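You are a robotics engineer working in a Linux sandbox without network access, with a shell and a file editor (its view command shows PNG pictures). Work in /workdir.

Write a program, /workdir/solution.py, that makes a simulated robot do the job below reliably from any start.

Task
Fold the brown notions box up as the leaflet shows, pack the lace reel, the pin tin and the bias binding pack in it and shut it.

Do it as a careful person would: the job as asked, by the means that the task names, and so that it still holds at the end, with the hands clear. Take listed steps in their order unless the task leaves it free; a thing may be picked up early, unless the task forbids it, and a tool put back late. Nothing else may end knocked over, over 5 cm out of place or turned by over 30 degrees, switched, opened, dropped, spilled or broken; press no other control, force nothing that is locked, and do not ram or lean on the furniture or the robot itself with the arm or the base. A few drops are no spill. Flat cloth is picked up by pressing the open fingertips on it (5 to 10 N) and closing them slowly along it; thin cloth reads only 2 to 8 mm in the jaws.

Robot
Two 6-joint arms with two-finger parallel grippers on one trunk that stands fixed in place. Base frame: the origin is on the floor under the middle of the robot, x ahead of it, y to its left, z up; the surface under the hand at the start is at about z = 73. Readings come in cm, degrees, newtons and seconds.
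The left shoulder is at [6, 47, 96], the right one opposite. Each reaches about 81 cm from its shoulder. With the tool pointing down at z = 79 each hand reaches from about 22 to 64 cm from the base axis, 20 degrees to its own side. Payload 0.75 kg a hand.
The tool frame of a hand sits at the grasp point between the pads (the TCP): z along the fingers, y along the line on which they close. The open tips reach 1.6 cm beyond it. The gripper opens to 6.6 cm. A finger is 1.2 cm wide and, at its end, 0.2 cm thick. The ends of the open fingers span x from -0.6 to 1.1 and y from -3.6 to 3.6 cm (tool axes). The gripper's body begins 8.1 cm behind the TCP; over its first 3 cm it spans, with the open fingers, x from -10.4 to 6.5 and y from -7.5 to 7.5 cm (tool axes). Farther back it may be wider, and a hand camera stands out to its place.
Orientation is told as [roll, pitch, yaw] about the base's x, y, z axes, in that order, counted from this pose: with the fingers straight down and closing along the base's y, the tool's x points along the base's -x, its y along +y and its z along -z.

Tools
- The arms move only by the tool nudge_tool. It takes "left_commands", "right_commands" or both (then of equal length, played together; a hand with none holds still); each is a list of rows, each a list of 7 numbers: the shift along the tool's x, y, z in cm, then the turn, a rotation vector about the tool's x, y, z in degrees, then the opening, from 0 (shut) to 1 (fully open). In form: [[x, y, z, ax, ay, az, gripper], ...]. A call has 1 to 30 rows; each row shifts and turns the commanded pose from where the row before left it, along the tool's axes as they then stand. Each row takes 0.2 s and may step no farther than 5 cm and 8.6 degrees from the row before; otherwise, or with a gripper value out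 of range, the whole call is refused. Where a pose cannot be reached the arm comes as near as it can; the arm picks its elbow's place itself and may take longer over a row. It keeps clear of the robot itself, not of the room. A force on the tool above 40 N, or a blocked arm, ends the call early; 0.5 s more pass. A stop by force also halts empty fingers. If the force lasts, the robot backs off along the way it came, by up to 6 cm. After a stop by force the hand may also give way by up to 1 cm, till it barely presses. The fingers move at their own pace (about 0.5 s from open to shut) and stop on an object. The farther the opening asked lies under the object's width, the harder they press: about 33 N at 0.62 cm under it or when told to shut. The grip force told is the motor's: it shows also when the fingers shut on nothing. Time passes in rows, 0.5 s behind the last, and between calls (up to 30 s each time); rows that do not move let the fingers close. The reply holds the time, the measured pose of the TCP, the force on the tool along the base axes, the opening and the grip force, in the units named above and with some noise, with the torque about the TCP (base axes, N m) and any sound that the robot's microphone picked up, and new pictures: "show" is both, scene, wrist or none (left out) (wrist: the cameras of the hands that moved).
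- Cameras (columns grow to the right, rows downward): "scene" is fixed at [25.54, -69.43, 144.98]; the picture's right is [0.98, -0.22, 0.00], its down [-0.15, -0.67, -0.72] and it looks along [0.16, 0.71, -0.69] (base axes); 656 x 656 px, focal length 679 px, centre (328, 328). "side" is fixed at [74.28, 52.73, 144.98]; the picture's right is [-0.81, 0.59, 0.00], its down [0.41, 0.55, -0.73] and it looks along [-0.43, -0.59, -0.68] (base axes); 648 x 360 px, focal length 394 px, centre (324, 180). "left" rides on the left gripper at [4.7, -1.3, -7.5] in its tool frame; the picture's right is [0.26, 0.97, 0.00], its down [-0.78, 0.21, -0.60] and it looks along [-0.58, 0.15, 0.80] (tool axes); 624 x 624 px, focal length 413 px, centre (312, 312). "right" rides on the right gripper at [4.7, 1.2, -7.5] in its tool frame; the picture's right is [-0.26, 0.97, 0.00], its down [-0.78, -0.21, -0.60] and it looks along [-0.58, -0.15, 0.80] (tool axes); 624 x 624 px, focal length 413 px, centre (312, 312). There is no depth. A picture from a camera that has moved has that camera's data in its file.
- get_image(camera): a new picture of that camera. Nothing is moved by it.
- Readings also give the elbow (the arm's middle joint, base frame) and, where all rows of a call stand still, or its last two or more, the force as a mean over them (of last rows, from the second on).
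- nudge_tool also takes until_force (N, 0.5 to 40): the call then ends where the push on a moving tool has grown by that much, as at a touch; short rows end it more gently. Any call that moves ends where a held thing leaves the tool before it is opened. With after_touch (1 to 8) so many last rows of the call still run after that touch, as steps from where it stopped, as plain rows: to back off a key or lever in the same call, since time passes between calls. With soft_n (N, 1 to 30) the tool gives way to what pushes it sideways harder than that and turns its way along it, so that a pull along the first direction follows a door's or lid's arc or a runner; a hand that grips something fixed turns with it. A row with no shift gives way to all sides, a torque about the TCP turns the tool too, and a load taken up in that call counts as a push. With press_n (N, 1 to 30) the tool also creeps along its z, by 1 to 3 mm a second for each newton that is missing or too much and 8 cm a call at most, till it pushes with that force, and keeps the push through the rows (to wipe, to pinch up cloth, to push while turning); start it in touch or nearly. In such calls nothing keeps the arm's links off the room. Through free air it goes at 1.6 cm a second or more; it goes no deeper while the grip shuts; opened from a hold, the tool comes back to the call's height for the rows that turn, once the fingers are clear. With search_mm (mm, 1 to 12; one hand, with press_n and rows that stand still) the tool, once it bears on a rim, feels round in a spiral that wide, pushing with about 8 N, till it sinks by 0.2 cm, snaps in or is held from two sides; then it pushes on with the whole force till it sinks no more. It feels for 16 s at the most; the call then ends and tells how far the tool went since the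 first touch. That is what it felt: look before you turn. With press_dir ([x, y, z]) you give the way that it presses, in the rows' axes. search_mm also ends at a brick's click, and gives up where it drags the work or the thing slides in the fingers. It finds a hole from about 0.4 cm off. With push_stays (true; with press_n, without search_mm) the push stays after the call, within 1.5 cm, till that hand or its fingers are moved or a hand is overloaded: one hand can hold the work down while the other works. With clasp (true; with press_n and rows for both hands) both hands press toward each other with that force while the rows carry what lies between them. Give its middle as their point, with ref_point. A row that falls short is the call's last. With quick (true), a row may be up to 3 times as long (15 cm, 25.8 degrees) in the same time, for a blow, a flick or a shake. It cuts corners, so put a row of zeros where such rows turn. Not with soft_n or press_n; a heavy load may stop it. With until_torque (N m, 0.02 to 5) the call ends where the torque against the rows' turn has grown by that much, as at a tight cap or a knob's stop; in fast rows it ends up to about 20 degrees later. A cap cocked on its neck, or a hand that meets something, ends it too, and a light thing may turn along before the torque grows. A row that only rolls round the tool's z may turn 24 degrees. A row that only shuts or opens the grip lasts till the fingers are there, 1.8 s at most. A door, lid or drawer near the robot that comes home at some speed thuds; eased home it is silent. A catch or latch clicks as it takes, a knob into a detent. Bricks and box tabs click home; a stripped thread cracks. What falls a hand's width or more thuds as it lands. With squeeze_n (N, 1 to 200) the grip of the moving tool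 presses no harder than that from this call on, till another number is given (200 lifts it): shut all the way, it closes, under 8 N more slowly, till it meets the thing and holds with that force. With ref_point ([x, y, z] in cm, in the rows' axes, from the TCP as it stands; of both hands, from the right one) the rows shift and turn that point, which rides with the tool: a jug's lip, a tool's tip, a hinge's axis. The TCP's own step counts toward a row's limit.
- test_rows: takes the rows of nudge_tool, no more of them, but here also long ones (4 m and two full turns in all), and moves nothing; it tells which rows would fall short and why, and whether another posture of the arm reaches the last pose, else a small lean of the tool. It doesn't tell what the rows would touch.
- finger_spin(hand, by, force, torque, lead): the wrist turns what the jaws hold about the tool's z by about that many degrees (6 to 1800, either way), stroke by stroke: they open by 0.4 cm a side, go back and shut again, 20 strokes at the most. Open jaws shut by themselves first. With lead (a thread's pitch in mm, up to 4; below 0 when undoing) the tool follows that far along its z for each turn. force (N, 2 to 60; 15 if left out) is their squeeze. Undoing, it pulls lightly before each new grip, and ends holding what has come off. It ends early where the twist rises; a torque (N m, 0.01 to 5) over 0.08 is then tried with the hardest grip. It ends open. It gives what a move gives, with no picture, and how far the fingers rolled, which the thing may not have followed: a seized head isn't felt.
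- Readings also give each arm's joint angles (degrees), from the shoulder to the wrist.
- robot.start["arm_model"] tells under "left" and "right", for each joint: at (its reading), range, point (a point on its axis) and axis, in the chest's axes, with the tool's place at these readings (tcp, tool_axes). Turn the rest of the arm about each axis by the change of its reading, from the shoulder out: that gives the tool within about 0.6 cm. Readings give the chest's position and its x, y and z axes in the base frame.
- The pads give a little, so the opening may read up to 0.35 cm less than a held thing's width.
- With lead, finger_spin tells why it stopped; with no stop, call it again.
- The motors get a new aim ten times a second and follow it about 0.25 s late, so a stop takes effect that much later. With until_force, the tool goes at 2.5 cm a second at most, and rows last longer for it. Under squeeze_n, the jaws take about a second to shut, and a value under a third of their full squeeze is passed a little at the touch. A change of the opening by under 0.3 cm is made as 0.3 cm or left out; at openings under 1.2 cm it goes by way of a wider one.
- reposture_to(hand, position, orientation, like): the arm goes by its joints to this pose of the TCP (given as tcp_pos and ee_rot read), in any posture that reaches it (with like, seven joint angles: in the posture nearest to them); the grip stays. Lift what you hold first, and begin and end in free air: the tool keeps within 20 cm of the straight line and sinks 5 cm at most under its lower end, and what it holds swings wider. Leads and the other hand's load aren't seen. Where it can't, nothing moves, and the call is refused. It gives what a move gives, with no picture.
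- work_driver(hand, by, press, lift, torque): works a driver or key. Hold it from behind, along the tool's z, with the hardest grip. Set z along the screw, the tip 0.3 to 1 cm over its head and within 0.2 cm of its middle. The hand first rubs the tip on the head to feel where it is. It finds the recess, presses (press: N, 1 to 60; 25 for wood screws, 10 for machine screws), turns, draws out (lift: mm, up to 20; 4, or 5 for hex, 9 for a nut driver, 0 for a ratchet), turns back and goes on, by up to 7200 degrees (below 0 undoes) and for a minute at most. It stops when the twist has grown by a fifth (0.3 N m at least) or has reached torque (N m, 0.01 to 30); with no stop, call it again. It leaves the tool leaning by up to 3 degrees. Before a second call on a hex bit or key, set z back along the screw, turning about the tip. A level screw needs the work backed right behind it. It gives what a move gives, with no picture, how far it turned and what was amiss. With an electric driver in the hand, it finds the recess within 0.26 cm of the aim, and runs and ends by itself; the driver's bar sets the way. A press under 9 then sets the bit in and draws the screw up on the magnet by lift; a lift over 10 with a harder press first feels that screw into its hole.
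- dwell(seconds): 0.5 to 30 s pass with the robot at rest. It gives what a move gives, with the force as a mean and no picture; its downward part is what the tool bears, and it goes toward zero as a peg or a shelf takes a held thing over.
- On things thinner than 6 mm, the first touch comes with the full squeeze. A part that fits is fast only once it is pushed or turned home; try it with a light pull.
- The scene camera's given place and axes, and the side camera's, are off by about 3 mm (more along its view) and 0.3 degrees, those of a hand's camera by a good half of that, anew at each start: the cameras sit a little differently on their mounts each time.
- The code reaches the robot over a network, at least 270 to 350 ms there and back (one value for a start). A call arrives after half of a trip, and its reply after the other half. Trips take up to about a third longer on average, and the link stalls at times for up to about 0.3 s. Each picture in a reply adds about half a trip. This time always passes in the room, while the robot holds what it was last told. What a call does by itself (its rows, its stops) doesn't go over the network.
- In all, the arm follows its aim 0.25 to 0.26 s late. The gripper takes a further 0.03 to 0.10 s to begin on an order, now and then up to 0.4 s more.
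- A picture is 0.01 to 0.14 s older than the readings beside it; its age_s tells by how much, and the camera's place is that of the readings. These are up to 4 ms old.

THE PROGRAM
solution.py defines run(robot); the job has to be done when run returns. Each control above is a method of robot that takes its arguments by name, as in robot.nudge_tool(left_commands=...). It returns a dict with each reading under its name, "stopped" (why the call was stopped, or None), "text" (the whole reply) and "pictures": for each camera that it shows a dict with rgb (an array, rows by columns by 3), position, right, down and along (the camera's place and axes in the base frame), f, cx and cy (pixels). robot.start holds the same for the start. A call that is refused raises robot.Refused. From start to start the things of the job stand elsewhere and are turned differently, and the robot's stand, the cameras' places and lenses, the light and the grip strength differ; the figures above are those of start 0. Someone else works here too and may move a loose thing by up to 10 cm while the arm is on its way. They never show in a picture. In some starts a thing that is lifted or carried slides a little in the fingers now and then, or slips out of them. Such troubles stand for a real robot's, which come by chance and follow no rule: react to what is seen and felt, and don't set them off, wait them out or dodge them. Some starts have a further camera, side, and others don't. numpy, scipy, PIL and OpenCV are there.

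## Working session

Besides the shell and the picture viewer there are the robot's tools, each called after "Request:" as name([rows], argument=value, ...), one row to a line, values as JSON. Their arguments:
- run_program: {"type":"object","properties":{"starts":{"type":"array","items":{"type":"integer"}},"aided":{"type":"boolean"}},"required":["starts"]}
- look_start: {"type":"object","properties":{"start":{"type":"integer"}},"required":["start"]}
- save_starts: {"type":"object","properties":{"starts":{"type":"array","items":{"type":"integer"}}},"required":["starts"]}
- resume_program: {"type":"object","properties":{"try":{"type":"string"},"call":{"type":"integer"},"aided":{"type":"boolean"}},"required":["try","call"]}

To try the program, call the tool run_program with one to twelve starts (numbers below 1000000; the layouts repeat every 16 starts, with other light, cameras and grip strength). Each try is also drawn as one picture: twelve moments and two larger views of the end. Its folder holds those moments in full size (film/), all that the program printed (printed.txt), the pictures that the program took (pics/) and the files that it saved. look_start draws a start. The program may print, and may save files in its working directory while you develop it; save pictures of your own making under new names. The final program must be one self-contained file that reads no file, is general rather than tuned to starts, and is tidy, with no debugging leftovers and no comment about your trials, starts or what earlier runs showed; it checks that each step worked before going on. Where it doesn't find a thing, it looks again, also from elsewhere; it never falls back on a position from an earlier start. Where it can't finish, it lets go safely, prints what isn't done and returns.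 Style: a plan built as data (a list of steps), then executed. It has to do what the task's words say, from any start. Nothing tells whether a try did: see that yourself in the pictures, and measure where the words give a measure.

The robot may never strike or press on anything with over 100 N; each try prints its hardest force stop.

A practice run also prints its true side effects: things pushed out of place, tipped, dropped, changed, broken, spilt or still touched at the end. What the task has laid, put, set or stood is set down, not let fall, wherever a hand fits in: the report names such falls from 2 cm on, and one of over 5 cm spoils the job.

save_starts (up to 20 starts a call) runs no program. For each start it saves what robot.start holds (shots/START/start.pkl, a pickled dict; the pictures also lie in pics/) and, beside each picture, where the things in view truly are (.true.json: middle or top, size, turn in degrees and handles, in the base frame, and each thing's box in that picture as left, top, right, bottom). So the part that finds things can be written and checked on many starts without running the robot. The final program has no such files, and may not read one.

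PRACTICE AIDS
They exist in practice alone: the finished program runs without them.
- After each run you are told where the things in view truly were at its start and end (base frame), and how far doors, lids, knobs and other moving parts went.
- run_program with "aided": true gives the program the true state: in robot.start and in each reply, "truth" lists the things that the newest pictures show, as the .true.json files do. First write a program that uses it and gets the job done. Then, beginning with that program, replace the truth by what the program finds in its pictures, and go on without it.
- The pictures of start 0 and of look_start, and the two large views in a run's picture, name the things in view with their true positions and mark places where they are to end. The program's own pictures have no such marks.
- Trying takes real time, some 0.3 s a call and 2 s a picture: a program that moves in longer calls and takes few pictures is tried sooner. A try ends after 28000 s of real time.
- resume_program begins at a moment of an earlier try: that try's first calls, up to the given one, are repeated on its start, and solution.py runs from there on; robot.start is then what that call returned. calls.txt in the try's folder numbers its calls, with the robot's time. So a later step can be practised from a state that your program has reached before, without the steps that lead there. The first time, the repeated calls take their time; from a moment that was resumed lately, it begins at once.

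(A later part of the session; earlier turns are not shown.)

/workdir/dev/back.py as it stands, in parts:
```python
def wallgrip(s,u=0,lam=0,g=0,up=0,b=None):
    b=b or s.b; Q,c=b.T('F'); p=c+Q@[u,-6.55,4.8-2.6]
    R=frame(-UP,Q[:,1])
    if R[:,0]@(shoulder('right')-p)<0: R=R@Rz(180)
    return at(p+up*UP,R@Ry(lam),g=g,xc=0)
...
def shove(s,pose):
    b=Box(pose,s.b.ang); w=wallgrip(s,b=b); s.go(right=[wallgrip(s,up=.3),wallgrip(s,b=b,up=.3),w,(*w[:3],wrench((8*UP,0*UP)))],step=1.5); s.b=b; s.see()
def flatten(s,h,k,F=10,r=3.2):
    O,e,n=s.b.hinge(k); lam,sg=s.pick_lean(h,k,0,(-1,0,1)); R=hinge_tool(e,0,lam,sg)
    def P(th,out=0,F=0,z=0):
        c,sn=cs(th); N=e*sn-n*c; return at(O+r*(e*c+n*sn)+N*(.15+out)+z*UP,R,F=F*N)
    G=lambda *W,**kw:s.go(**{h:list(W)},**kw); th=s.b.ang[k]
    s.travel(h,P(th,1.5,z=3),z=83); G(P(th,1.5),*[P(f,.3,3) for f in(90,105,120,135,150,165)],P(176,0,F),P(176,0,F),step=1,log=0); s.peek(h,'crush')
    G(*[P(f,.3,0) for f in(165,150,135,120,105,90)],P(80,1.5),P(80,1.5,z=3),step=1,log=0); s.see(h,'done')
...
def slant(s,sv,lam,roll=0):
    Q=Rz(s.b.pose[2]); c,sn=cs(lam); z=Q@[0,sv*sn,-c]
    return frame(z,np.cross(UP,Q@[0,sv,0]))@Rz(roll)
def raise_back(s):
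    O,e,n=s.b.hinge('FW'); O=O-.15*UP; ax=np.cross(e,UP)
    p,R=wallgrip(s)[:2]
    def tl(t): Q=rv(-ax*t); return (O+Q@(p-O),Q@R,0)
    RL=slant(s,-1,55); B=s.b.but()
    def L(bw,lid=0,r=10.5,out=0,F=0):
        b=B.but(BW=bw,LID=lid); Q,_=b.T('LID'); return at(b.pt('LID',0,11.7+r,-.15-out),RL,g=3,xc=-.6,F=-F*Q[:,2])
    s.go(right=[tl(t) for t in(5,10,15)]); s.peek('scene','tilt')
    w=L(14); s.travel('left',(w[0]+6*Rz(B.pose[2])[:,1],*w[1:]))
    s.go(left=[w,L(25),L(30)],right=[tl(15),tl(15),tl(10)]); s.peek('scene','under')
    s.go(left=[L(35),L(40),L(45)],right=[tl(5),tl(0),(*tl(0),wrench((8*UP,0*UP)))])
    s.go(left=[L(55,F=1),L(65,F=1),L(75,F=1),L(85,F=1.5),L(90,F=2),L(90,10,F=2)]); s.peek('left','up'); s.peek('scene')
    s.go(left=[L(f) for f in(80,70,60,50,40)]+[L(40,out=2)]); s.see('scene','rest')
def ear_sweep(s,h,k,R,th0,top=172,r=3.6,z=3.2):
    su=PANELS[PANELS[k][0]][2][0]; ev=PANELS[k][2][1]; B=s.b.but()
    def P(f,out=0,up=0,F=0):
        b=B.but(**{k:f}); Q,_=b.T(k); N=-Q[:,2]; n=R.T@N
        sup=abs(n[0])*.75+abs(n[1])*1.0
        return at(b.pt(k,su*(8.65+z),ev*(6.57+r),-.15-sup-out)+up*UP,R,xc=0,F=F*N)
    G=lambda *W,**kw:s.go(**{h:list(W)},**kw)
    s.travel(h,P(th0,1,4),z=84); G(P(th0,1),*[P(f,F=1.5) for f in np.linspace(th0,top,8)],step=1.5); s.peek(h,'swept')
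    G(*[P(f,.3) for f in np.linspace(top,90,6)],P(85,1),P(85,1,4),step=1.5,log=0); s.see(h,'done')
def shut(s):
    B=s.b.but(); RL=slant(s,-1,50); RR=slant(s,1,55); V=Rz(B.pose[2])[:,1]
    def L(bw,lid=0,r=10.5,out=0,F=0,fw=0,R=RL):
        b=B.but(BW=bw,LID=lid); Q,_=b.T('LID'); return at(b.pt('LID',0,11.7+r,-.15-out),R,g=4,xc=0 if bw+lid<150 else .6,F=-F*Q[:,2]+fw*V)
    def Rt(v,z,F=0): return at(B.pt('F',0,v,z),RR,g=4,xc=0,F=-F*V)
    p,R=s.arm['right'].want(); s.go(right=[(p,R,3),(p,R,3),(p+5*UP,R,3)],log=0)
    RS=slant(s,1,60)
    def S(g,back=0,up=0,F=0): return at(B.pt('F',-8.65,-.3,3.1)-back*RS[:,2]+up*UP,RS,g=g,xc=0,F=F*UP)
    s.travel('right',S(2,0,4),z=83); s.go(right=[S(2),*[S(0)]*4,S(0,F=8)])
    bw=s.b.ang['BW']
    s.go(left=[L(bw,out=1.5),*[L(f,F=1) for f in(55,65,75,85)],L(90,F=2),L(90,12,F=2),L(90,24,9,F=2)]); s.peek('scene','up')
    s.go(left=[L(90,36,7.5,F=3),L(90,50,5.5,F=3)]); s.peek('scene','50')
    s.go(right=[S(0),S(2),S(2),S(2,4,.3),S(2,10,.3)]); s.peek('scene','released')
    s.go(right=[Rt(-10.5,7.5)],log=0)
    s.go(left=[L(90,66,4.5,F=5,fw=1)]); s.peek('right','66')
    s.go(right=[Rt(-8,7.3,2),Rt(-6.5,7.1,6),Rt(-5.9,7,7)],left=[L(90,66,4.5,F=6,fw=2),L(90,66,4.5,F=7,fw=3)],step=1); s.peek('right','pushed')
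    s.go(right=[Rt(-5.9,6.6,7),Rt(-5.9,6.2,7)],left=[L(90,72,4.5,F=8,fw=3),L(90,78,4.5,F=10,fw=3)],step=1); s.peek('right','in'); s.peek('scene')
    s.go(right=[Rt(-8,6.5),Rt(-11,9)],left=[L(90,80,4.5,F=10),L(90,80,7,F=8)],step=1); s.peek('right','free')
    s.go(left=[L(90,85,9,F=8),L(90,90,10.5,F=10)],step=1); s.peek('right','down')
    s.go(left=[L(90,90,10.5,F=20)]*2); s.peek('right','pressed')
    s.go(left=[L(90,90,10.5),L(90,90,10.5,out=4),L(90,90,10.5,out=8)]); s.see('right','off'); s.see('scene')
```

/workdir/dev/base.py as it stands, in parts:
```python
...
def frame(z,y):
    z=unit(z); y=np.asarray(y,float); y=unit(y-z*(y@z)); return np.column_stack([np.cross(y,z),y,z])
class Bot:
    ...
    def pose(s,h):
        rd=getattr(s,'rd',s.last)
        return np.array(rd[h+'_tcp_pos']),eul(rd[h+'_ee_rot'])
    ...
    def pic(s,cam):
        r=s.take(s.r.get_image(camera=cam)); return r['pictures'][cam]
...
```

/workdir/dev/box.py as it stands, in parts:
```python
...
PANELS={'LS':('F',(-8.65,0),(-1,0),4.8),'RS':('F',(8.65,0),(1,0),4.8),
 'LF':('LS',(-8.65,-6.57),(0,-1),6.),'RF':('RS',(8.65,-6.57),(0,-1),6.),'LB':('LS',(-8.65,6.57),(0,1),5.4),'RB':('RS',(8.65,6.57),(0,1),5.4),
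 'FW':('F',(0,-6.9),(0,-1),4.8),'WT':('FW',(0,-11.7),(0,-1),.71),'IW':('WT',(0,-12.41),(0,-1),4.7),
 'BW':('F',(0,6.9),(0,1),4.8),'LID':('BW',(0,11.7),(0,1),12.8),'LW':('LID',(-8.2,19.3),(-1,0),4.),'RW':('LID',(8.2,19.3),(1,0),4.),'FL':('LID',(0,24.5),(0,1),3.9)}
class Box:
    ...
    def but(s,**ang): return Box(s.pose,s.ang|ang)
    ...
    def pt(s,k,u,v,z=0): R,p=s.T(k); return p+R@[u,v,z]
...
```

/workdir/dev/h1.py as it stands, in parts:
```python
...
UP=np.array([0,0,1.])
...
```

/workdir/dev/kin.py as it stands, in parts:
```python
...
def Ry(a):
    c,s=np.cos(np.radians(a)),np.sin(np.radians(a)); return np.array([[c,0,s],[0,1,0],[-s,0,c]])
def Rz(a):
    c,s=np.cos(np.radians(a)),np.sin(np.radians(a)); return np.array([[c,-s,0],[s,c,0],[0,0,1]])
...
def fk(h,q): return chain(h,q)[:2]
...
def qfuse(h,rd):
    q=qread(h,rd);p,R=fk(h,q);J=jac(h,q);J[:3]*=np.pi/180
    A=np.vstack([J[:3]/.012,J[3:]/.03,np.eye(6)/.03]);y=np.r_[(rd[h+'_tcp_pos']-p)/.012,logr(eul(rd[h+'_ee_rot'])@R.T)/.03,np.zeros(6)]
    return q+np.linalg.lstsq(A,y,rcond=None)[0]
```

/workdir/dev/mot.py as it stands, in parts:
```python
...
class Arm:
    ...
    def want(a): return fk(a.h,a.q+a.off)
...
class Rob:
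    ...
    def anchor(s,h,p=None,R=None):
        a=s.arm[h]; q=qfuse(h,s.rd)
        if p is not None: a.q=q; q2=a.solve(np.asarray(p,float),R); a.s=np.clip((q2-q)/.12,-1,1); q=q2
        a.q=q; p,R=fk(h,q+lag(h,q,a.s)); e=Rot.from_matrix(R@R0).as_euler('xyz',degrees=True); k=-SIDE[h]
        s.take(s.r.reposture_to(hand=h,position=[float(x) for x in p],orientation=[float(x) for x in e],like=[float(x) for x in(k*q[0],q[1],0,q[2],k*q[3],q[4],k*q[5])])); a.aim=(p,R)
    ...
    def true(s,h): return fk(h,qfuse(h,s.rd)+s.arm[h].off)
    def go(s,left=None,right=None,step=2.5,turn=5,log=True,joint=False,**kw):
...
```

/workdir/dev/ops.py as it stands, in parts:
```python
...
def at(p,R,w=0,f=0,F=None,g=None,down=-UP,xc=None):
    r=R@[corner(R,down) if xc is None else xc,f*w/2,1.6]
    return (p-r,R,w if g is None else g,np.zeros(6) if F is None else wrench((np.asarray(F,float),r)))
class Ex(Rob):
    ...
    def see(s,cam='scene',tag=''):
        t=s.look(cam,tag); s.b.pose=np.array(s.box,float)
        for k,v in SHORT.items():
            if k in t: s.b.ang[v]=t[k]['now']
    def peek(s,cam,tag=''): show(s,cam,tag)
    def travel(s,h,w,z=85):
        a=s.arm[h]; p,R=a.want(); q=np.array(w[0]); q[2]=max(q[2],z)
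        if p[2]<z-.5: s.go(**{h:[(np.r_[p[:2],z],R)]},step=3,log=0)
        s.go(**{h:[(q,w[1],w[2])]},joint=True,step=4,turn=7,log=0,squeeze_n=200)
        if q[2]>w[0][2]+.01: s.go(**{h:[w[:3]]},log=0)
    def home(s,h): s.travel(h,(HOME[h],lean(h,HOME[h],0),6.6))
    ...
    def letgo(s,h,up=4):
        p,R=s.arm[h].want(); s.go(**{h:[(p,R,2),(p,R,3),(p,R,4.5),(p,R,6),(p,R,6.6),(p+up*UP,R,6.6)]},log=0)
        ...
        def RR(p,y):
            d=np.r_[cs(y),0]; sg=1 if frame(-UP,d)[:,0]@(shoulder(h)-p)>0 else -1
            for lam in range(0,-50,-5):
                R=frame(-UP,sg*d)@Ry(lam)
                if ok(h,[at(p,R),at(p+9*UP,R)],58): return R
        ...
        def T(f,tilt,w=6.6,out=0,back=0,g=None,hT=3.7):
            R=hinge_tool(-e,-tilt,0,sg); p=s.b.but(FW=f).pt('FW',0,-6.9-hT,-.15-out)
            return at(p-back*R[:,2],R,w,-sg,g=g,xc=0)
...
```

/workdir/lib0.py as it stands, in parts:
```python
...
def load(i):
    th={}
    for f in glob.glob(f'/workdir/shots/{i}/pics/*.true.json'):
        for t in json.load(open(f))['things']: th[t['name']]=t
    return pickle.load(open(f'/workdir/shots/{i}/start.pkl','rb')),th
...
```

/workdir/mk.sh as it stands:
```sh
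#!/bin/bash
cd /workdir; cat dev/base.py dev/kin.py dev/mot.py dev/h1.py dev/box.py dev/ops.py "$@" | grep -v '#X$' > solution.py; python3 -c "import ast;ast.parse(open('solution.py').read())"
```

```bash
cd /workdir && python3 - <<'E'
s=open('dev/back.py').read()
i=s.index('def shut(s):')
s=s[:i]+'''def shut(s):
    B=s.b.but(); RL=slant(s,-1,50); RR=slant(s,1,55); V=Rz(B.pose[2])[:,1]
    def L(bw,lid=0,r=10.5,out=0,F=0,fw=0,R=RL):
        b=s.b.but(BW=bw,LID=lid); Q,_=b.T('LID'); return at(b.pt('LID',0,11.7+r,-.15-out),R,g=4,xc=.6*np.clip((R[:,0]@Q[:,2])/.2,-1,1),F=-F*Q[:,2]+fw*V)
    def Rt(v,z,F=0): return at(s.b.pt('F',0,v,z),RR,g=4,xc=-.6,F=-F*V)
    p,R=s.arm['right'].want(); s.go(right=[(p,R,3),(p,R,3),(p+5*UP,R,3)],log=0)
    RS=slant(s,1,50)
    def S(g,back=0,up=0,F=0): return at(B.pt('F',-8.65,0,3.3)-back*RS[:,2]+up*UP,RS,g=g,xc=0,F=F*UP)
    s.travel('right',S(2,0,4),z=83); s.go(right=[S(2),*[S(0)]*4,S(0,F=8)])
    bw=s.b.ang['BW']
    s.go(left=[L(bw,out=1.5),*[L(f,F=1) for f in(55,65,75,85)],L(90,F=2),L(90,12,F=2),L(90,24,9,F=2)]); s.peek('scene','up')
    s.go(left=[L(90,36,8,F=2),L(90,50,7,F=3)]); s.peek('scene','50')
    s.go(right=[S(0),S(2),S(2),S(2,4,.3),S(2,10,.3)]); s.see('scene','released')
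    s.go(right=[Rt(-9,7)],log=0)
    s.go(left=[L(90,62,7,F=3),L(90,68,7,F=3)]); s.peek('right','68')
    s.go(left=[L(90,73,7,F=8)]); s.see('right','landed')
    s.go(right=[Rt(-6.8,6.6,0),Rt(-5.9,6.6,3),Rt(-5.5,6.6,5)],step=.5); s.peek('right','pushed')
    s.go(left=[L(90,77,7,F=8)],step=1); s.peek('right','in'); s.peek('scene')
    s.go(right=[Rt(-8,7),Rt(-12,10)],step=1); s.peek('right','free')
    s.go(left=[L(90,85,8,F=6),L(90,90,9,F=8)],step=1); s.peek('right','down')
    s.go(left=[L(90,90,9,F=20)]*2); s.peek('right','pressed')
    s.go(left=[L(90,90,9),L(90,90,9,out=4),L(90,90,9,out=8)]); s.see('right','off'); s.see('scene')
'''
s+='''def ear_sweep(s,h,k,R,th0,top=172,r=3.6,z=3.2):
    su=PANELS[PANELS[k][0]][2][0]; ev=PANELS[k][2][1]; B=s.b.but()
    def P(f,out=0,up=0,F=0):
        b=B.but(**{k:f}); Q,_=b.T(k); N=-Q[:,2]; n=R.T@N
        sup=abs(n[0])*.75+abs(n[1])*1.0
        return at(b.pt(k,su*(8.65+z),ev*(6.57+r),-.15-sup-out)+up*UP,R,xc=0,F=F*N)
    G=lambda *W,**kw:s.go(**{h:list(W)},**kw)
    s.travel(h,P(th0,1,4),z=84); G(P(th0,1),*[P(f,F=1.5) for f in np.linspace(th0,top,8)],step=1.5); s.peek(h,'swept')
    G(*[P(f,.3) for f in np.linspace(top,90,6)],P(85,1),P(85,1,4),step=1.5,log=0); s.see(h,'done')
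'''
s=s.replace("""s.go(right=[tl(t) for t in(5,10,15)]); s.peek('scene','tilt')
    w=L(14); s.travel('left',(w[0]+6*Rz(B.pose[2])[:,1],*w[1:]))""","""w=L(10); s.travel('left',(w[0]+8*Rz(B.pose[2])[:,1],*w[1:]))
    s.go(right=[tl(t) for t in(5,10,15)]); s.peek('scene','tilt')""")
open('dev/back.py','w').write(s)
E
cat > dev/e37.py <<'E'
def run(robot):
    s=Ex(robot,9,[40.7,0,-2],dict(LS=89,RS=89,LF=90,RF=90,FW=89,WT=90,IW=89,LB=79,RB=81,LW=94,RW=93,FL=74),['left'])
    a=s.arm['right']; a.g=0; w=wallgrip(s); s.anchor('right',w[0],w[1])
    flatten(s,'left','FL')
    for k in('LB','RB'): ear_sweep(s,'left',k,slant(s,-1,20),79)
    raise_back(s); s.b.ang['BW']=39; print('==== shut',s.n)
    shut(s)
E
./mk.sh dev/back.py dev/e37.py
```

```text
(no output)
```

Request:
resume_program(try="065_start9", call=422, aided=true)

```text
start 9: the program ran to its end; ended at 823 s after 65 calls; force stops 0; side effects: notions box lid is still touched; picture: runs/070_start9/film.png
truly, at the start (base frame, cm): brown notions box middle [44.6, -11.6, 73.1], turned 3.0 degrees; lace reel middle [44.2, 34.4, 73.9], turned -4.0 degrees; brown notions box inside top [44.6, -11.4, 73.3], turned 3.0 degrees; pin tin middle [34.6, -34.6, 73.9], turned 95.0 degrees; bias binding pack middle [32.8, 25.2, 73.8], turned -43.0 degrees; brown notions box left front ear middle [34.0, -21.6, 73.1], turned to -0.0 degrees (shut 90.0, open 0.0); brown notions box left side middle [33.5, -12.1, 73.1], turned to 0.0 degrees (shut 90.0, open 0.0); brown notions box front wall middle [45.0, -20.9, 73.1], turned to -0.0 degrees (shut 90.0, open 0.0); brown notions box wall top middle [45.1, -23.6, 73.1], turned to -0.0 degrees (shut 90.0, open 0.0); brown notions box inner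 wall middle [45.3, -26.3, 73.1], turned to 0.0 degrees (shut 90.0, open 0.0); brown notions box lid flap middle [43.4, 14.9, 73.1], turned to 0.0 degrees (shut 90.0, open 0.0); brown notions box left back ear middle [33.1, -2.8, 73.1], turned to 0.0 degrees (shut 90.0, open 0.0); brown notions box back wall middle [44.2, -2.3, 73.1], turned to -0.0 degrees (shut 90.0, open 0.0); brown notions box left lid wing middle [33.8, 6.4, 73.1], turned to 0.0 degrees (shut 90.0, open 0.0); brown notions box lid middle [43.8, 6.5, 73.1], turned to -0.0 degrees (shut 90.0, open 0.0); brown notions box right front ear middle [56.1, -20.6, 73.1], turned to -0.0 degrees (shut 90.0, open 0.0)
truly, at the end (base frame, cm): brown notions box middle [41.8, -4.4, 73.1], turned -3.0 degrees; lace reel middle [52.2, 41.0, 75.5], turned -8.0 degrees; pin tin middle [55.9, -42.2, 73.9], turned 95.0 degrees; bias binding pack middle [60.3, 32.9, 73.8], turned 0.0 degrees; brown notions box lid flap middle [41.7, -6.8, 88.3], turned to -10.0 degrees (shut 90.0, open 0.0); brown notions box lid middle [41.9, -1.0, 82.3], turned to 58.9 degrees (shut 90.0, open 0.0); brown notions box wall top middle [41.4, -11.0, 78.0], turned to 88.9 degrees (shut 90.0, open 0.0); brown notions box front wall middle [41.4, -11.3, 75.6], turned to 89.4 degrees (shut 90.0, open 0.0); brown notions box left lid wing middle [33.8, -2.1, 81.2], turned to 93.8 degrees (shut 90.0, open 0.0); brown notions box inner wall middle [41.5, -10.6, 75.6], turned to 90.3 degrees (shut 90.0, open 0.0); brown notions box right lid wing middle [50.0, -2.9, 81.2], turned to 92.6 degrees (shut 90.0, open 0.0); brown notions box back wall middle [42.2, 3.0, 75.5], turned to 77.1 degrees (shut 90.0, open 0.0); brown notions box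 left back ear middle [36.2, 2.5, 75.6], turned to 88.8 degrees (shut 90.0, open 0.0); brown notions box left side middle [33.1, -4.0, 75.6], turned to 89.9 degrees (shut 90.0, open 0.0); brown notions box right back ear middle [48.1, 1.9, 75.5], turned to 88.8 degrees (shut 90.0, open 0.0); brown notions box right side middle [50.4, -4.8, 75.6], turned to 90.0 degrees (shut 90.0, open 0.0)
truly, parts that move: brown notions box left front ear turns from 90 (shut) to 0 (open) degrees: -0 at the start, -0 to 90 on the way, 89.8 at the end; brown notions box left side turns from 90 (shut) to 0 (open) degrees: 0 at the start, 0 to 89.9 on the way, 89.9 at the end; brown notions box front wall turns from 90 (shut) to 0 (open) degrees: -0 at the start, -0 to 90.5 on the way, 89.4 at the end; brown notions box wall top turns from 90 (shut) to 0 (open) degrees: -0 at the start, -0 to 90.2 on the way, 88.9 at the end; brown notions box inner wall turns from 90 (shut) to 0 (open) degrees: 0 at the start, 0 to 90.5 on the way, 90.3 at the end; brown notions box lid flap turns from 90 (shut) to 0 (open) degrees: 0 at the start, -69.1 to 172 on the way, -10 at the end; brown notions box left back ear turns from 90 (shut) to 0 (open) degrees: 0 at the start, 0 to 168.7 on the way, 88.8 at the end; brown notions box back wall turns from 90 (shut) to 0 (open) degrees: -0 at the start, -0.8 to 90.6 on the way, 77.1 at the end
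-3.0 0 LS=89 RS=90 LB=89 RB=87 FW=90 WT=90 IW=90 LW=94 RW=93 FL=93
==== shut 35
#40 t=793 r e=[ 0.2   0.16 -0.14] er=[ 0.1 -0.2  0.1] F=[ 1. -2. 10.] w=0.18 g=30.2
#41 t=797 l e=[-0.04  0.12 -0.22] er=[ 0.5 -0.1 -0.2] F=[-7.  8.  4.] w=4.0 g=0.1
   up [42] [41.6, 0.0, 73.1] -3.0 0 LS=89 LB=90 RB=90 FW=89 WT=89 IW=90 BW=90 LID=23 LW=94 RW=93 FL=93
#43 t=799 l e=[0.34 0.18 0.53] er=[-0.3 -0.3 -0. ] F=[-10.  18.  16.] w=4.08 g=2.4
   50 [44] [41.8, -0.4, 73.1] -4.0 0 LS=89 LB=90 RB=90 FW=89 WT=89 IW=90 BW=91 LID=44 LW=96 RW=93 FL=93
#45 t=802 r e=[ 0.05 -0.21 -0.08] er=[-0.1  0.1 -0.2] F=[ 6.  6. -7.] w=2.0 g=0.0
   released [46] [41.4, -1.6, 73.1] -5.0 0 LS=89 LB=90 RB=90 FW=89 WT=89 IW=90 BW=90 LID=43 LW=94 RW=93 FL=74
#48 t=805 l e=[-0.31  0.1  -0.46] er=[ 0.6  0.2 -0.2] F=[-7.  8.  6.] w=4.0 g=0.1
   68 [49] [41.3, -2.5, 73.1] -4.0 0 LS=89 RS=90 LB=90 RB=90 FW=89 WT=89 IW=90 BW=90 LID=70 LW=94 RW=93 FL=74
#50 t=807 l e=[-0.43  0.07 -0.8 ] er=[ 0.7  0.1 -0.2] F=[-6.  7.  8.] w=4.0 g=0.3
   landed [51] [41.3, -2.5, 73.1] -4.0 0 LS=89 RS=90 LB=90 RB=90 FW=89 WT=89 IW=90 BW=90 LID=80 LW=94 RW=93 FL=62
#52 t=810 r e=[ 0.24 -0.29 -0.02] er=[-0.2 -0.  -0.3] F=[-10. -13.   8.] w=4.03 g=0.7
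   pushed [53] [41.6, -2.2, 73.1] -4.0 0 LS=89 RS=90 LB=90 RB=90 FW=90 WT=89 IW=90 BW=90 LID=81 LW=94 RW=93 FL=63
#54 t=811 l e=[ 0.53  0.85 -0.43] er=[0.6 0.4 0.5] F=[-10.  16.  16.] w=3.95 g=0.1
   in [55] [41.9, -2.2, 73.1] -4.0 0 LS=89 LB=91 RB=90 FW=90 WT=89 IW=90 BW=91 LID=82 LW=94 RW=93 FL=57
    [56] [41.9, -2.2, 73.1] -4.0 0 LS=89 RS=90 LB=91 RB=90 FW=90 WT=89 IW=90 BW=91 LID=82 LW=94 RW=93 FL=56
#57 t=815 r e=[ 0.07  0.12 -0.11] er=[-0.4 -0.1  0.1] F=[ 8.  4. -7.] w=3.98 g=0.0
   free [58] [41.9, -2.2, 73.1] -4.0 0 LS=89 RS=90 LB=91 RB=90 FW=89 WT=89 IW=90 BW=91 LID=85 LW=94 RW=93 FL=41
#59 t=817 l e=[ 0.2  -0.03  0.5 ] er=[-0.6  0.   0.3] F=[-4.  6. 17.] w=4.0 g=0.1
   down [60] [41.8, -3.5, 73.1] -4.0 0 LS=89 RS=90 LB=90 RB=90 FW=89 WT=89 IW=90 BW=90 LID=89 LW=94 RW=93 FL=2
#61 t=819 l e=[-0.38 -0.35 -0.21] er=[ 0.   0.1 -0.4] F=[-4.  4. 23.] w=4.0 g=0.1
   pressed [62] [41.8, -3.5, 73.1] -4.0 0 LS=90 RS=90 LB=89 RB=89 FW=89 WT=89 IW=90 BW=88 LID=96 LW=94 RW=93 FL=-69
#63 t=822 l e=[-0.05  0.13 -0.23] er=[ 0.2 -0.1  0.2] F=[ 4. -4. -6.] w=4.0 g=0.1
   off [64] [41.8, -4.4, 73.1] -3.0 0 LS=90 RS=90 LB=89 RB=89 FW=89 WT=89 IW=90 BW=77 LID=59 LW=94 RW=93 FL=-10
    [65] [41.8, -4.4, 73.1] -3.0 0 LS=90 RS=90 LB=89 RB=89 FW=89 WT=89 IW=90 BW=77 LID=59 LW=94 RW=93 FL=-10
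```

```bash
cd /workdir && ls runs/070_start9/pics | grep png | tail -22 | tr '\n' ' '; python3 - <<'E'
import glob,numpy as np,cv2
from PIL import Image
fs=sorted(glob.glob('runs/070_start9/pics/*scene.png'))[-6:-1]
ims=[cv2.resize(np.array(Image.open(f).convert('RGB'))[130:430,170:470],None,fx=1.6,fy=1.6,interpolation=cv2.INTER_CUBIC) for f in fs[1:4]]
Image.fromarray(np.hstack(ims)).save('tmp/s.png'); print(fs)
E
```

```text
502_left.png 504_left.png 509_left.png 511_left.png 517_scene.png 519_scene.png 522_left.png 523_scene.png 525_scene.png 532_scene.png 534_scene.png 536_scene.png 539_right.png 541_right.png 543_right.png 545_right.png 546_scene.png 548_right.png 550_right.png 552_right.png 554_right.png 555_scene.png ['runs/070_start9/pics/525_scene.png', 'runs/070_start9/pics/532_scene.png', 'runs/070_start9/pics/534_scene.png', 'runs/070_start9/pics/536_scene.png', 'runs/070_start9/pics/546_scene.png']
```

View /workdir/tmp/s.png

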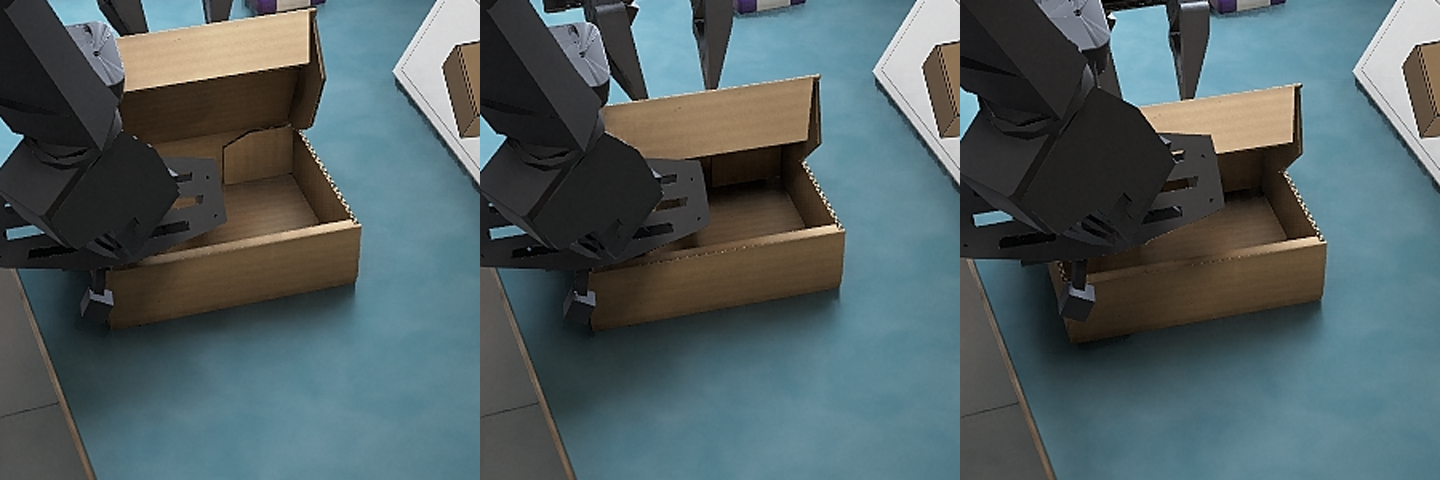

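```bash
cd /workdir && cat > dev/e38.py <<'E'
def run(robot):
    s=Ex(robot,9,[40.7,0,-2]); out=[]
    RL=frame([0,-1,-.15],[1,0,0]); RL=RL if RL[2,0]<0 else RL@Rz(180)
    s.go(left=[(np.array([36,16,95.]),RL@Ry(25),6.6)],joint=True)
    for yaw,g in((90,3),(0,3),(0,0),(-90,3)):
        R=Rz(yaw)@frame(-UP,[1,0,0])
        try: s.go(right=[(np.array([36,-10,88.]),R,g)]*4,joint=True)
        except Exception as e: print(e); continue
        c=s.pic('left'); p,Q=s.true('left'); p0,Q0=fk('left',qfuse('left',s.rd)); D=Q@Q0.T
        out.append((c['rgb'],p+D@(np.array(c['position'])-p0),D@np.column_stack([c['right'],c['down'],c['along']]),c['f'],s.true('right')))
    pickle.dump(out,open('g.pkl','wb'))
E
./mk.sh dev/e38.py
```

```text
(no output)
```

Request:
run_program(starts=[9], aided=true)

```text
start 9: the program ran to its end; ended at 40 s after 14 calls; force stops 0; side effects: none; picture: runs/071_start9/film.png
truly, at the start (base frame, cm): brown notions box middle [44.6, -11.6, 73.1], turned 3.0 degrees; lace reel middle [44.2, 34.4, 73.9], turned -4.0 degrees; brown notions box inside top [44.6, -11.4, 73.3], turned 3.0 degrees; pin tin middle [34.6, -34.6, 73.9], turned 95.0 degrees; bias binding pack middle [32.8, 25.2, 73.8], turned -43.0 degrees; brown notions box left front ear middle [34.0, -21.6, 73.1], turned to -0.0 degrees (shut 90.0, open 0.0); brown notions box left side middle [33.5, -12.1, 73.1], turned to 0.0 degrees (shut 90.0, open 0.0); brown notions box front wall middle [45.0, -20.9, 73.1], turned to -0.0 degrees (shut 90.0, open 0.0); brown notions box wall top middle [45.1, -23.6, 73.1], turned to -0.0 degrees (shut 90.0, open 0.0); brown notions box inner wall middle [45.3, -26.3, 73.1], turned to 0.0 degrees (shut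 90.0, open 0.0); brown notions box lid flap middle [43.4, 14.9, 73.1], turned to 0.0 degrees (shut 90.0, open 0.0); brown notions box left back ear middle [33.1, -2.8, 73.1], turned to 0.0 degrees (shut 90.0, open 0.0); brown notions box back wall middle [44.2, -2.3, 73.1], turned to -0.0 degrees (shut 90.0, open 0.0); brown notions box left lid wing middle [33.8, 6.4, 73.1], turned to 0.0 degrees (shut 90.0, open 0.0); brown notions box lid middle [43.8, 6.5, 73.1], turned to -0.0 degrees (shut 90.0, open 0.0); brown notions box right front ear middle [56.1, -20.6, 73.1], turned to -0.0 degrees (shut 90.0, open 0.0)
truly, at the end (base frame, cm): brown notions box middle [44.6, -11.6, 73.1], turned 3.0 degrees; lace reel middle [44.2, 34.4, 73.9], turned -4.0 degrees; brown notions box inside top [44.6, -11.4, 73.3], turned 3.0 degrees; pin tin middle [34.6, -34.6, 73.9], turned 95.0 degrees; bias binding pack middle [32.8, 25.2, 73.8], turned -43.0 degrees; brown notions box left side middle [33.5, -12.1, 73.1], turned to 0.0 degrees (shut 90.0, open 0.0); brown notions box left back ear middle [33.1, -2.8, 73.1], turned to 0.0 degrees (shut 90.0, open 0.0); brown notions box back wall middle [44.2, -2.3, 73.1], turned to -0.0 degrees (shut 90.0, open 0.0); brown notions box left front ear middle [34.0, -21.6, 73.1], turned to -0.0 degrees (shut 90.0, open 0.0); brown notions box front wall middle [45.0, -20.9, 73.1], turned to -0.0 degrees (shut 90.0, open 0.0); brown notions box left lid wing middle [33.8, 6.4, 73.1], turned to 0.0 degrees (shut 90.0, open 0.0); brown notions box wall top middle [45.1, -23.6, 73.1], turned to -0.0 degrees (shut 90.0, open 0.0); brown notions box lid flap middle [43.4, 14.9, 73.1], turned to 0.0 degrees (shut 90.0, open 0.0); brown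 notions box lid middle [43.8, 6.5, 73.1], turned to -0.0 degrees (shut 90.0, open 0.0); brown notions box inner wall middle [45.3, -26.3, 73.1], turned to 0.0 degrees (shut 90.0, open 0.0); brown notions box right side middle [55.6, -11.1, 73.1], turned to 0.0 degrees (shut 90.0, open 0.0)
truly, parts that move: brown notions box left front ear turns from 90 (shut) to 0 (open) degrees: -0 at the start, -0 to -0 on the way, -0 at the end; brown notions box left side turns from 90 (shut) to 0 (open) degrees: 0 at the start, 0 to 0 on the way, 0 at the end; brown notions box front wall turns from 90 (shut) to 0 (open) degrees: -0 at the start, -0 to -0 on the way, -0 at the end; brown notions box wall top turns from 90 (shut) to 0 (open) degrees: -0 at the start, -0 to -0 on the way, -0 at the end; brown notions box inner wall turns from 90 (shut) to 0 (open) degrees: 0 at the start, 0 to 0 on the way, 0 at the end; brown notions box lid flap turns from 90 (shut) to 0 (open) degrees: 0 at the start, 0 to 0 on the way, 0 at the end; brown notions box left back ear turns from 90 (shut) to 0 (open) degrees: 0 at the start, 0 to 0 on the way, 0 at the end; brown notions box back wall turns from 90 (shut) to 0 (open) degrees: -0 at the start, -0 to -0 on the way, -0 at the end
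#4 t=11 l e=[ 0.06  0.05 -0.07] er=[ 0.2 -0.1 -0.2] F=[ 9. -5. -3.] w=6.6 g=0.1
#5 t=14 r e=[-0.13 -0.01 -0.07] er=[ 0.1  0.3 -0.2] F=[-6. -7.  2.] w=2.99 g=0.1
#7 t=20 r e=[ 0.08  0.19 -0.07] er=[ 0.3 -0.2 -0.1] F=[-0. -1.  2.] w=2.99 g=0.0
#9 t=23 r e=[ 0.01  0.23 -0.09] er=[ 0.4 -0.  -0.2] F=[-0.  0.  1.] w=0.0 g=23.4
#13 t=39 r e=[ 0.05  0.25 -0.12] er=[ 0.2 -0.1 -0.3] F=[-2. -1.  1.] w=2.99 g=0.2
```

```bash
cd /workdir && python3 - <<'E'
import pickle,numpy as np,cv2
from PIL import Image
out=pickle.load(open('runs/071_start9/g.pkl','rb')); ims=[]
for rgb,pc,Rc,f,(p,R) in out[:3]:
    v=R.T@(pc-p); ax=0 if abs(v[1])>abs(v[0]) else 1
    S=20; a=np.arange(-12,12,1/S); d=np.arange(22,-2,-1/S); A,D=np.meshgrid(a,d)
    P=p+A[...,None]*R[:,ax]+(1.6-D[...,None])*R[:,2]
    c=(P-pc)@Rc; uv=(c[...,:2]/c[...,2:]*f+311.5).astype(np.float32)
    im=cv2.remap((255*(rgb/255.)**.6).astype(np.uint8),uv[...,0],uv[...,1],cv2.INTER_CUBIC)
    for k in range(-12,12,2):
        cv2.line(im,((k+12)*S,0),((k+12)*S,480),(255,255,0) if k else (255,0,0),1); cv2.putText(im,str(k),((k+12)*S+2,475),0,.35,(255,0,0))
    for k in range(0,22,2):
        cv2.line(im,(0,(22-k)*S),(480,(22-k)*S),(255,255,0),1); cv2.putText(im,str(k),(2,(22-k)*S-2),0,.35,(255,0,0))
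    print(ax,v); ims.append(im)
Image.fromarray(np.hstack(ims)).save('tmp/s.png')
E
```

```text
0 [ 1.14223701 35.01946539 -7.17072117]
1 [34.89529062 -1.30629602 -7.0879126 ]
1 [34.86881091 -1.33526359 -7.04757446]
```

View /workdir/tmp/s.png

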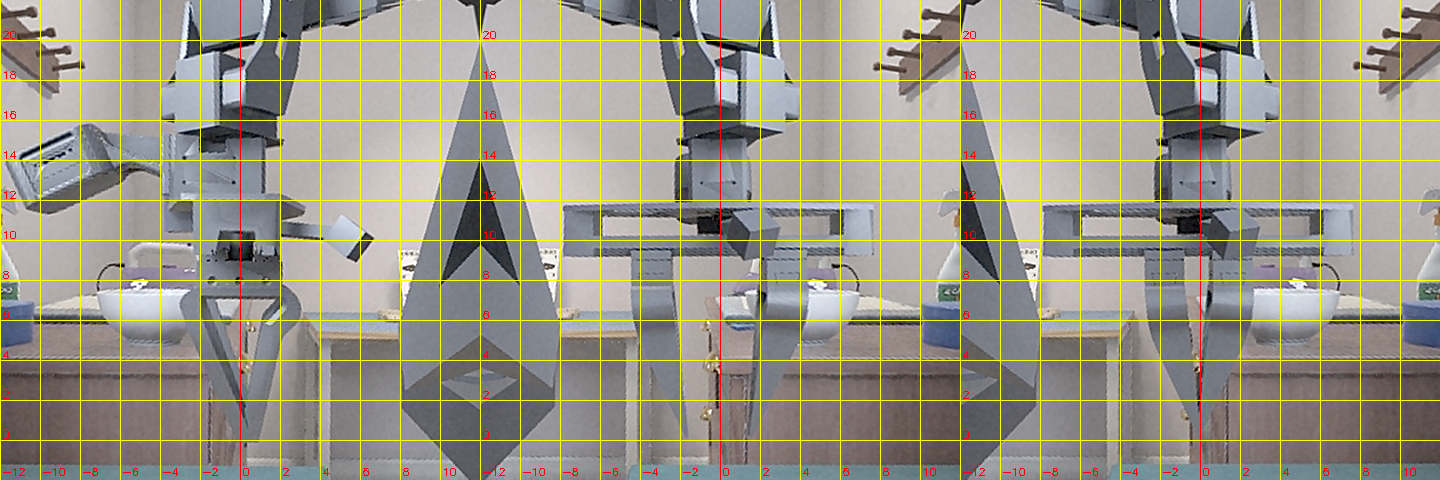

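```bash
cd /workdir && python3 - <<'E'
s=open('dev/back.py').read()
i=s.index("    RS=slant(s,1,50)"); j=s.index("    bw=s.b.ang['BW']")
s=s[:i]+'''    def S(v,up=0,F=0): return at(s.b.pt('F',0,v,4.85+up),RR,g=4,xc=.6,F=F*UP)
    s.travel('right',S(-5.4,3),z=83); s.go(right=[S(-5.4,.5),S(-5.4),S(-5.4,F=16)],step=1)
'''+s[j:]
s=s.replace("RR=slant(s,1,55)","RR=slant(s,1,63)")
s=s.replace("""s.go(left=[L(90,36,8,F=2),L(90,50,7,F=3)]); s.peek('scene','50')
    s.go(right=[S(0),S(2),S(2),S(2,4,.3),S(2,10,.3)]); s.see('scene','released')
    s.go(right=[Rt(-9,7)],log=0)
    s.go(left=[L(90,62,7,F=3),L(90,68,7,F=3)]); s.peek('right','68')
    s.go(left=[L(90,73,7,F=8)]); s.see('right','landed')""","""s.go(left=[L(90,36,8,F=2),L(90,45,7.5,F=2),L(90,56,7,F=2)]); s.peek('scene','56')
    s.go(right=[S(-5.4),S(-5.6,.6),S(-8,.8)]); s.see('scene','released')
    s.go(left=[L(90,62,7,F=2),L(90,68,7,F=2)]); s.peek('right','68')
    s.go(left=[L(90,73,7,F=6)]); s.see('right','landed')""")
open('dev/back.py','w').write(s)
E
cat > dev/e36.py <<'E'
def run(robot):
    s=Ex(robot,9,[41.4,-.2,-3],dict(LS=89,RS=89,LF=90,RF=90,FW=89,WT=90,IW=89,LB=92,RB=88,LW=94,RW=93,FL=93,BW=39),['left','right'])
    s.see(); s.b.ang['BW']=39
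    shut(s)
E
./mk.sh dev/back.py dev/e36.py
```

```text
(no output)
```

Request:
resume_program(try="070_start9", call=457, aided=true)

```text
start 9: the program ran to its end; ended at 822 s after 32 calls; force stops 0; side effects: notions box lid is still touched; picture: runs/072_start9/film.png
truly, at the start (base frame, cm): brown notions box middle [44.6, -11.6, 73.1], turned 3.0 degrees; lace reel middle [44.2, 34.4, 73.9], turned -4.0 degrees; brown notions box inside top [44.6, -11.4, 73.3], turned 3.0 degrees; pin tin middle [34.6, -34.6, 73.9], turned 95.0 degrees; bias binding pack middle [32.8, 25.2, 73.8], turned -43.0 degrees; brown notions box left front ear middle [34.0, -21.6, 73.1], turned to -0.0 degrees (shut 90.0, open 0.0); brown notions box left side middle [33.5, -12.1, 73.1], turned to 0.0 degrees (shut 90.0, open 0.0); brown notions box front wall middle [45.0, -20.9, 73.1], turned to -0.0 degrees (shut 90.0, open 0.0); brown notions box wall top middle [45.1, -23.6, 73.1], turned to -0.0 degrees (shut 90.0, open 0.0); brown notions box inner wall middle [45.3, -26.3, 73.1], turned to 0.0 degrees (shut 90.0, open 0.0); brown notions box lid flap middle [43.4, 14.9, 73.1], turned to 0.0 degrees (shut 90.0, open 0.0); brown notions box left back ear middle [33.1, -2.8, 73.1], turned to 0.0 degrees (shut 90.0, open 0.0); brown notions box back wall middle [44.2, -2.3, 73.1], turned to -0.0 degrees (shut 90.0, open 0.0); brown notions box left lid wing middle [33.8, 6.4, 73.1], turned to 0.0 degrees (shut 90.0, open 0.0); brown notions box lid middle [43.8, 6.5, 73.1], turned to -0.0 degrees (shut 90.0, open 0.0); brown notions box right front ear middle [56.1, -20.6, 73.1], turned to -0.0 degrees (shut 90.0, open 0.0)
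truly, at the end (base frame, cm): brown notions box middle [41.4, -0.9, 73.1], turned -4.0 degrees; lace reel middle [52.2, 41.0, 75.5], turned -8.0 degrees; pin tin middle [55.9, -42.2, 73.9], turned 95.0 degrees; bias binding pack middle [60.3, 32.9, 73.8], turned 0.0 degrees; brown notions box lid flap middle [41.2, -4.3, 84.3], turned to 93.4 degrees (shut 90.0, open 0.0); brown notions box lid middle [41.6, 1.8, 81.9], turned to 60.7 degrees (shut 90.0, open 0.0); brown notions box wall top middle [41.0, -7.5, 77.9], turned to 93.4 degrees (shut 90.0, open 0.0); brown notions box front wall middle [41.0, -7.8, 75.6], turned to 89.4 degrees (shut 90.0, open 0.0); brown notions box inner wall middle [41.1, -7.1, 75.5], turned to 85.8 degrees (shut 90.0, open 0.0); brown notions box right lid wing middle [49.6, -0.1, 80.7], turned to 93.3 degrees (shut 90.0, open 0.0); brown notions box left lid wing middle [33.5, 0.9, 80.7], turned to 94.2 degrees (shut 90.0, open 0.0); brown notions box back wall middle [41.9, 6.4, 75.5], turned to 80.5 degrees (shut 90.0, open 0.0); brown notions box right side middle [50.1, -1.5, 75.6], turned to 90.0 degrees (shut 90.0, open 0.0); brown notions box left side middle [32.8, -0.4, 75.6], turned to 89.7 degrees (shut 90.0, open 0.0); brown notions box right back ear middle [47.8, 5.3, 75.5], turned to 89.0 degrees (shut 90.0, open 0.0); brown notions box left back ear middle [35.9, 6.1, 75.6], turned to 88.9 degrees (shut 90.0, open 0.0)
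truly, parts that move: brown notions box left front ear turns from 90 (shut) to 0 (open) degrees: -0 at the start, -0 to -0 on the way, -0 at the end; brown notions box left side turns from 90 (shut) to 0 (open) degrees: 0 at the start, 0 to 89.7 on the way, 89.7 at the end; brown notions box front wall turns from 90 (shut) to 0 (open) degrees: -0 at the start, -0 to 90.6 on the way, 89.4 at the end; brown notions box wall top turns from 90 (shut) to 0 (open) degrees: -0 at the start, -0 to 93.4 on the way, 93.4 at the end; brown notions box inner wall turns from 90 (shut) to 0 (open) degrees: 0 at the start, 0 to 90.5 on the way, 85.8 at the end; brown notions box lid flap turns from 90 (shut) to 0 (open) degrees: 0 at the start, 0 to 172 on the way, 93.4 at the end; brown notions box left back ear turns from 90 (shut) to 0 (open) degrees: 0 at the start, 0 to 168.7 on the way, 88.9 at the end; brown notions box back wall turns from 90 (shut) to 0 (open) degrees: -0 at the start, -0.8 to 90.5 on the way, 80.5 at the end
[41.4, 0.0, 73.1] -3.0 0 LS=89 RS=90 LB=89 RB=87 FW=90 WT=90 IW=90 LW=94 RW=93 FL=93
#8 t=796 r e=[0.06 0.09 0.06] er=[ 0.7  0.5 -0.3] F=[-5. -3. 24.] w=4.08 g=1.2
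#9 t=800 l e=[-0.14  0.08 -0.16] er=[ 0.3  0.1 -0.1] F=[-8.  7.  4.] w=4.0 g=0.2
   up [10] [41.4, 0.0, 73.1] -3.0 0 LS=90 RS=90 LB=90 FW=91 WT=92 IW=87 BW=90 LID=22 LW=94 RW=93 FL=93
#11 t=801 l e=[-0.21 -0.08 -0.07] er=[ 0.  -0.2 -0.5] F=[-6.  7.  6.] w=4.0 g=0.2
   56 [12] [41.4, 0.0, 73.1] -3.0 0 LS=90 LB=90 RB=90 FW=91 WT=93 IW=86 BW=90 LID=58 LW=94 RW=93 FL=93
#13 t=804 r e=[ 0.24 -0.16 -0.24] er=[-0.2  0.2 -0.2] F=[ 7.  5. -9.] w=4.03 g=0.1
   released [14] [41.4, -0.2, 73.1] -3.0 0 LS=90 LB=90 RB=90 FW=89 WT=93 IW=86 BW=90 LID=58 LW=94 RW=93 FL=93
#15 t=806 l e=[-0.21  0.03 -0.3 ] er=[ 0.2 -0.1 -0.5] F=[-7.  8.  6.] w=4.0 g=0.0
   68 [16] [41.4, -0.2, 73.1] -3.0 0 LS=90 RS=90 LB=90 RB=90 FW=89 WT=93 IW=86 BW=90 LID=71 LW=94 RW=93 FL=93
#17 t=807 l e=[ 0.01 -0.19  0.23] er=[-0.4 -0.2 -0.1] F=[-8. 10. 15.] w=3.98 g=0.1
   landed [18] [41.6, -0.7, 73.1] -2.0 0 LS=90 RS=90 LB=90 RB=90 FW=89 WT=93 IW=86 BW=90 LID=71 LW=94 RW=93 FL=93
#19 t=809 r e=[-0.27  0.32  0.02] er=[-0.1  0.3  0.5] F=[-6. -7.  4.] w=4.03 g=0.0
   pushed [20] [41.6, -0.2, 73.1] -3.0 0 LS=90 RS=90 LB=90 RB=90 FW=89 WT=93 IW=86 BW=88 LID=83 LW=94 RW=93 FL=106
#21 t=811 l e=[-0.95  0.18 -1.47] er=[ 1.2  0.8 -1. ] F=[-8.  8.  5.] w=4.0 g=0.1
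   in [22] [41.4, -0.1, 73.1] -3.0 0 LS=90 RS=90 LB=90 RB=90 FW=89 WT=93 IW=86 BW=90 LID=92 LW=94 RW=93 FL=93
    [23] [41.4, -0.1, 73.1] -3.0 0 LS=90 RS=90 LB=90 RB=90 FW=89 WT=93 IW=86 BW=90 LID=92 LW=94 RW=93 FL=93
#24 t=814 r e=[-0.05  0.   -0.2 ] er=[-0.2 -0.2  0.4] F=[ 7.  4. -8.] w=4.03 g=0.1
   free [25] [41.4, -0.1, 73.1] -3.0 0 LS=90 RS=90 LB=90 RB=90 FW=89 WT=93 IW=86 BW=90 LID=92 LW=94 RW=93 FL=93
#26 t=816 l e=[-0.13 -0.03 -0.17] er=[-0.   0.1 -0.4] F=[-6.  5. 14.] w=4.0 g=0.1
   down [27] [41.4, -0.1, 73.1] -3.0 0 LS=90 RS=90 LB=90 RB=90 FW=89 WT=93 IW=86 BW=90 LID=93 LW=94 RW=93 FL=93
#28 t=818 l e=[-0.17 -0.25 -0.21] er=[-0.1  0.1 -0.1] F=[-4.  4. 26.] w=4.0 g=0.1
   pressed [29] [41.4, -0.1, 73.1] -3.0 0 LS=90 RS=90 LB=90 RB=90 FW=89 WT=93 IW=86 BW=90 LID=93 LW=94 RW=93 FL=94
#30 t=821 l e=[-0.21  0.04 -0.32] er=[ 0.6  0.2 -0.5] F=[-0.  0. -7.] w=4.0 g=0.0
   off [31] [41.4, -0.9, 73.1] -4.0 0 LS=90 RS=90 LB=89 RB=89 FW=89 WT=93 IW=86 BW=81 LID=61 LW=94 RW=93 FL=93
    [32] [41.4, -0.9, 73.1] -4.0 0 LS=90 RS=90 LB=89 RB=89 FW=89 WT=93 IW=86 BW=81 LID=61 LW=94 RW=93 FL=93
```

```bash
cd /workdir && cat > dev/e39.py <<'E'
def run(robot):
    s=Ex(robot,9,[40.7,0,-2],dict(LS=89,RS=89,LF=90,RF=90,FW=89,WT=90,IW=89,LB=79,RB=81,LW=94,RW=93,FL=89),['left'])
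    a=s.arm['right']; a.g=0; w=wallgrip(s); s.anchor('right',w[0],w[1])
    s.letgo('left'); s.see('left')
    for k in('LB','RB'): ear_sweep(s,'left',k,slant(s,-1,20),79,176)
    s.home('left'); shove(s,[39,4,0])
    raise_back(s)
E
sed -i 's/wallgrip(s,up=.3),wallgrip(s,b=b,up=.3)/wallgrip(s,up=.1),wallgrip(s,b=b,up=.1)/; s/(w\[0\]+8\*Rz/(w[0]+10*Rz/' dev/back.py; ./mk.sh dev/back.py dev/e39.py
```

```text
(no output)
```

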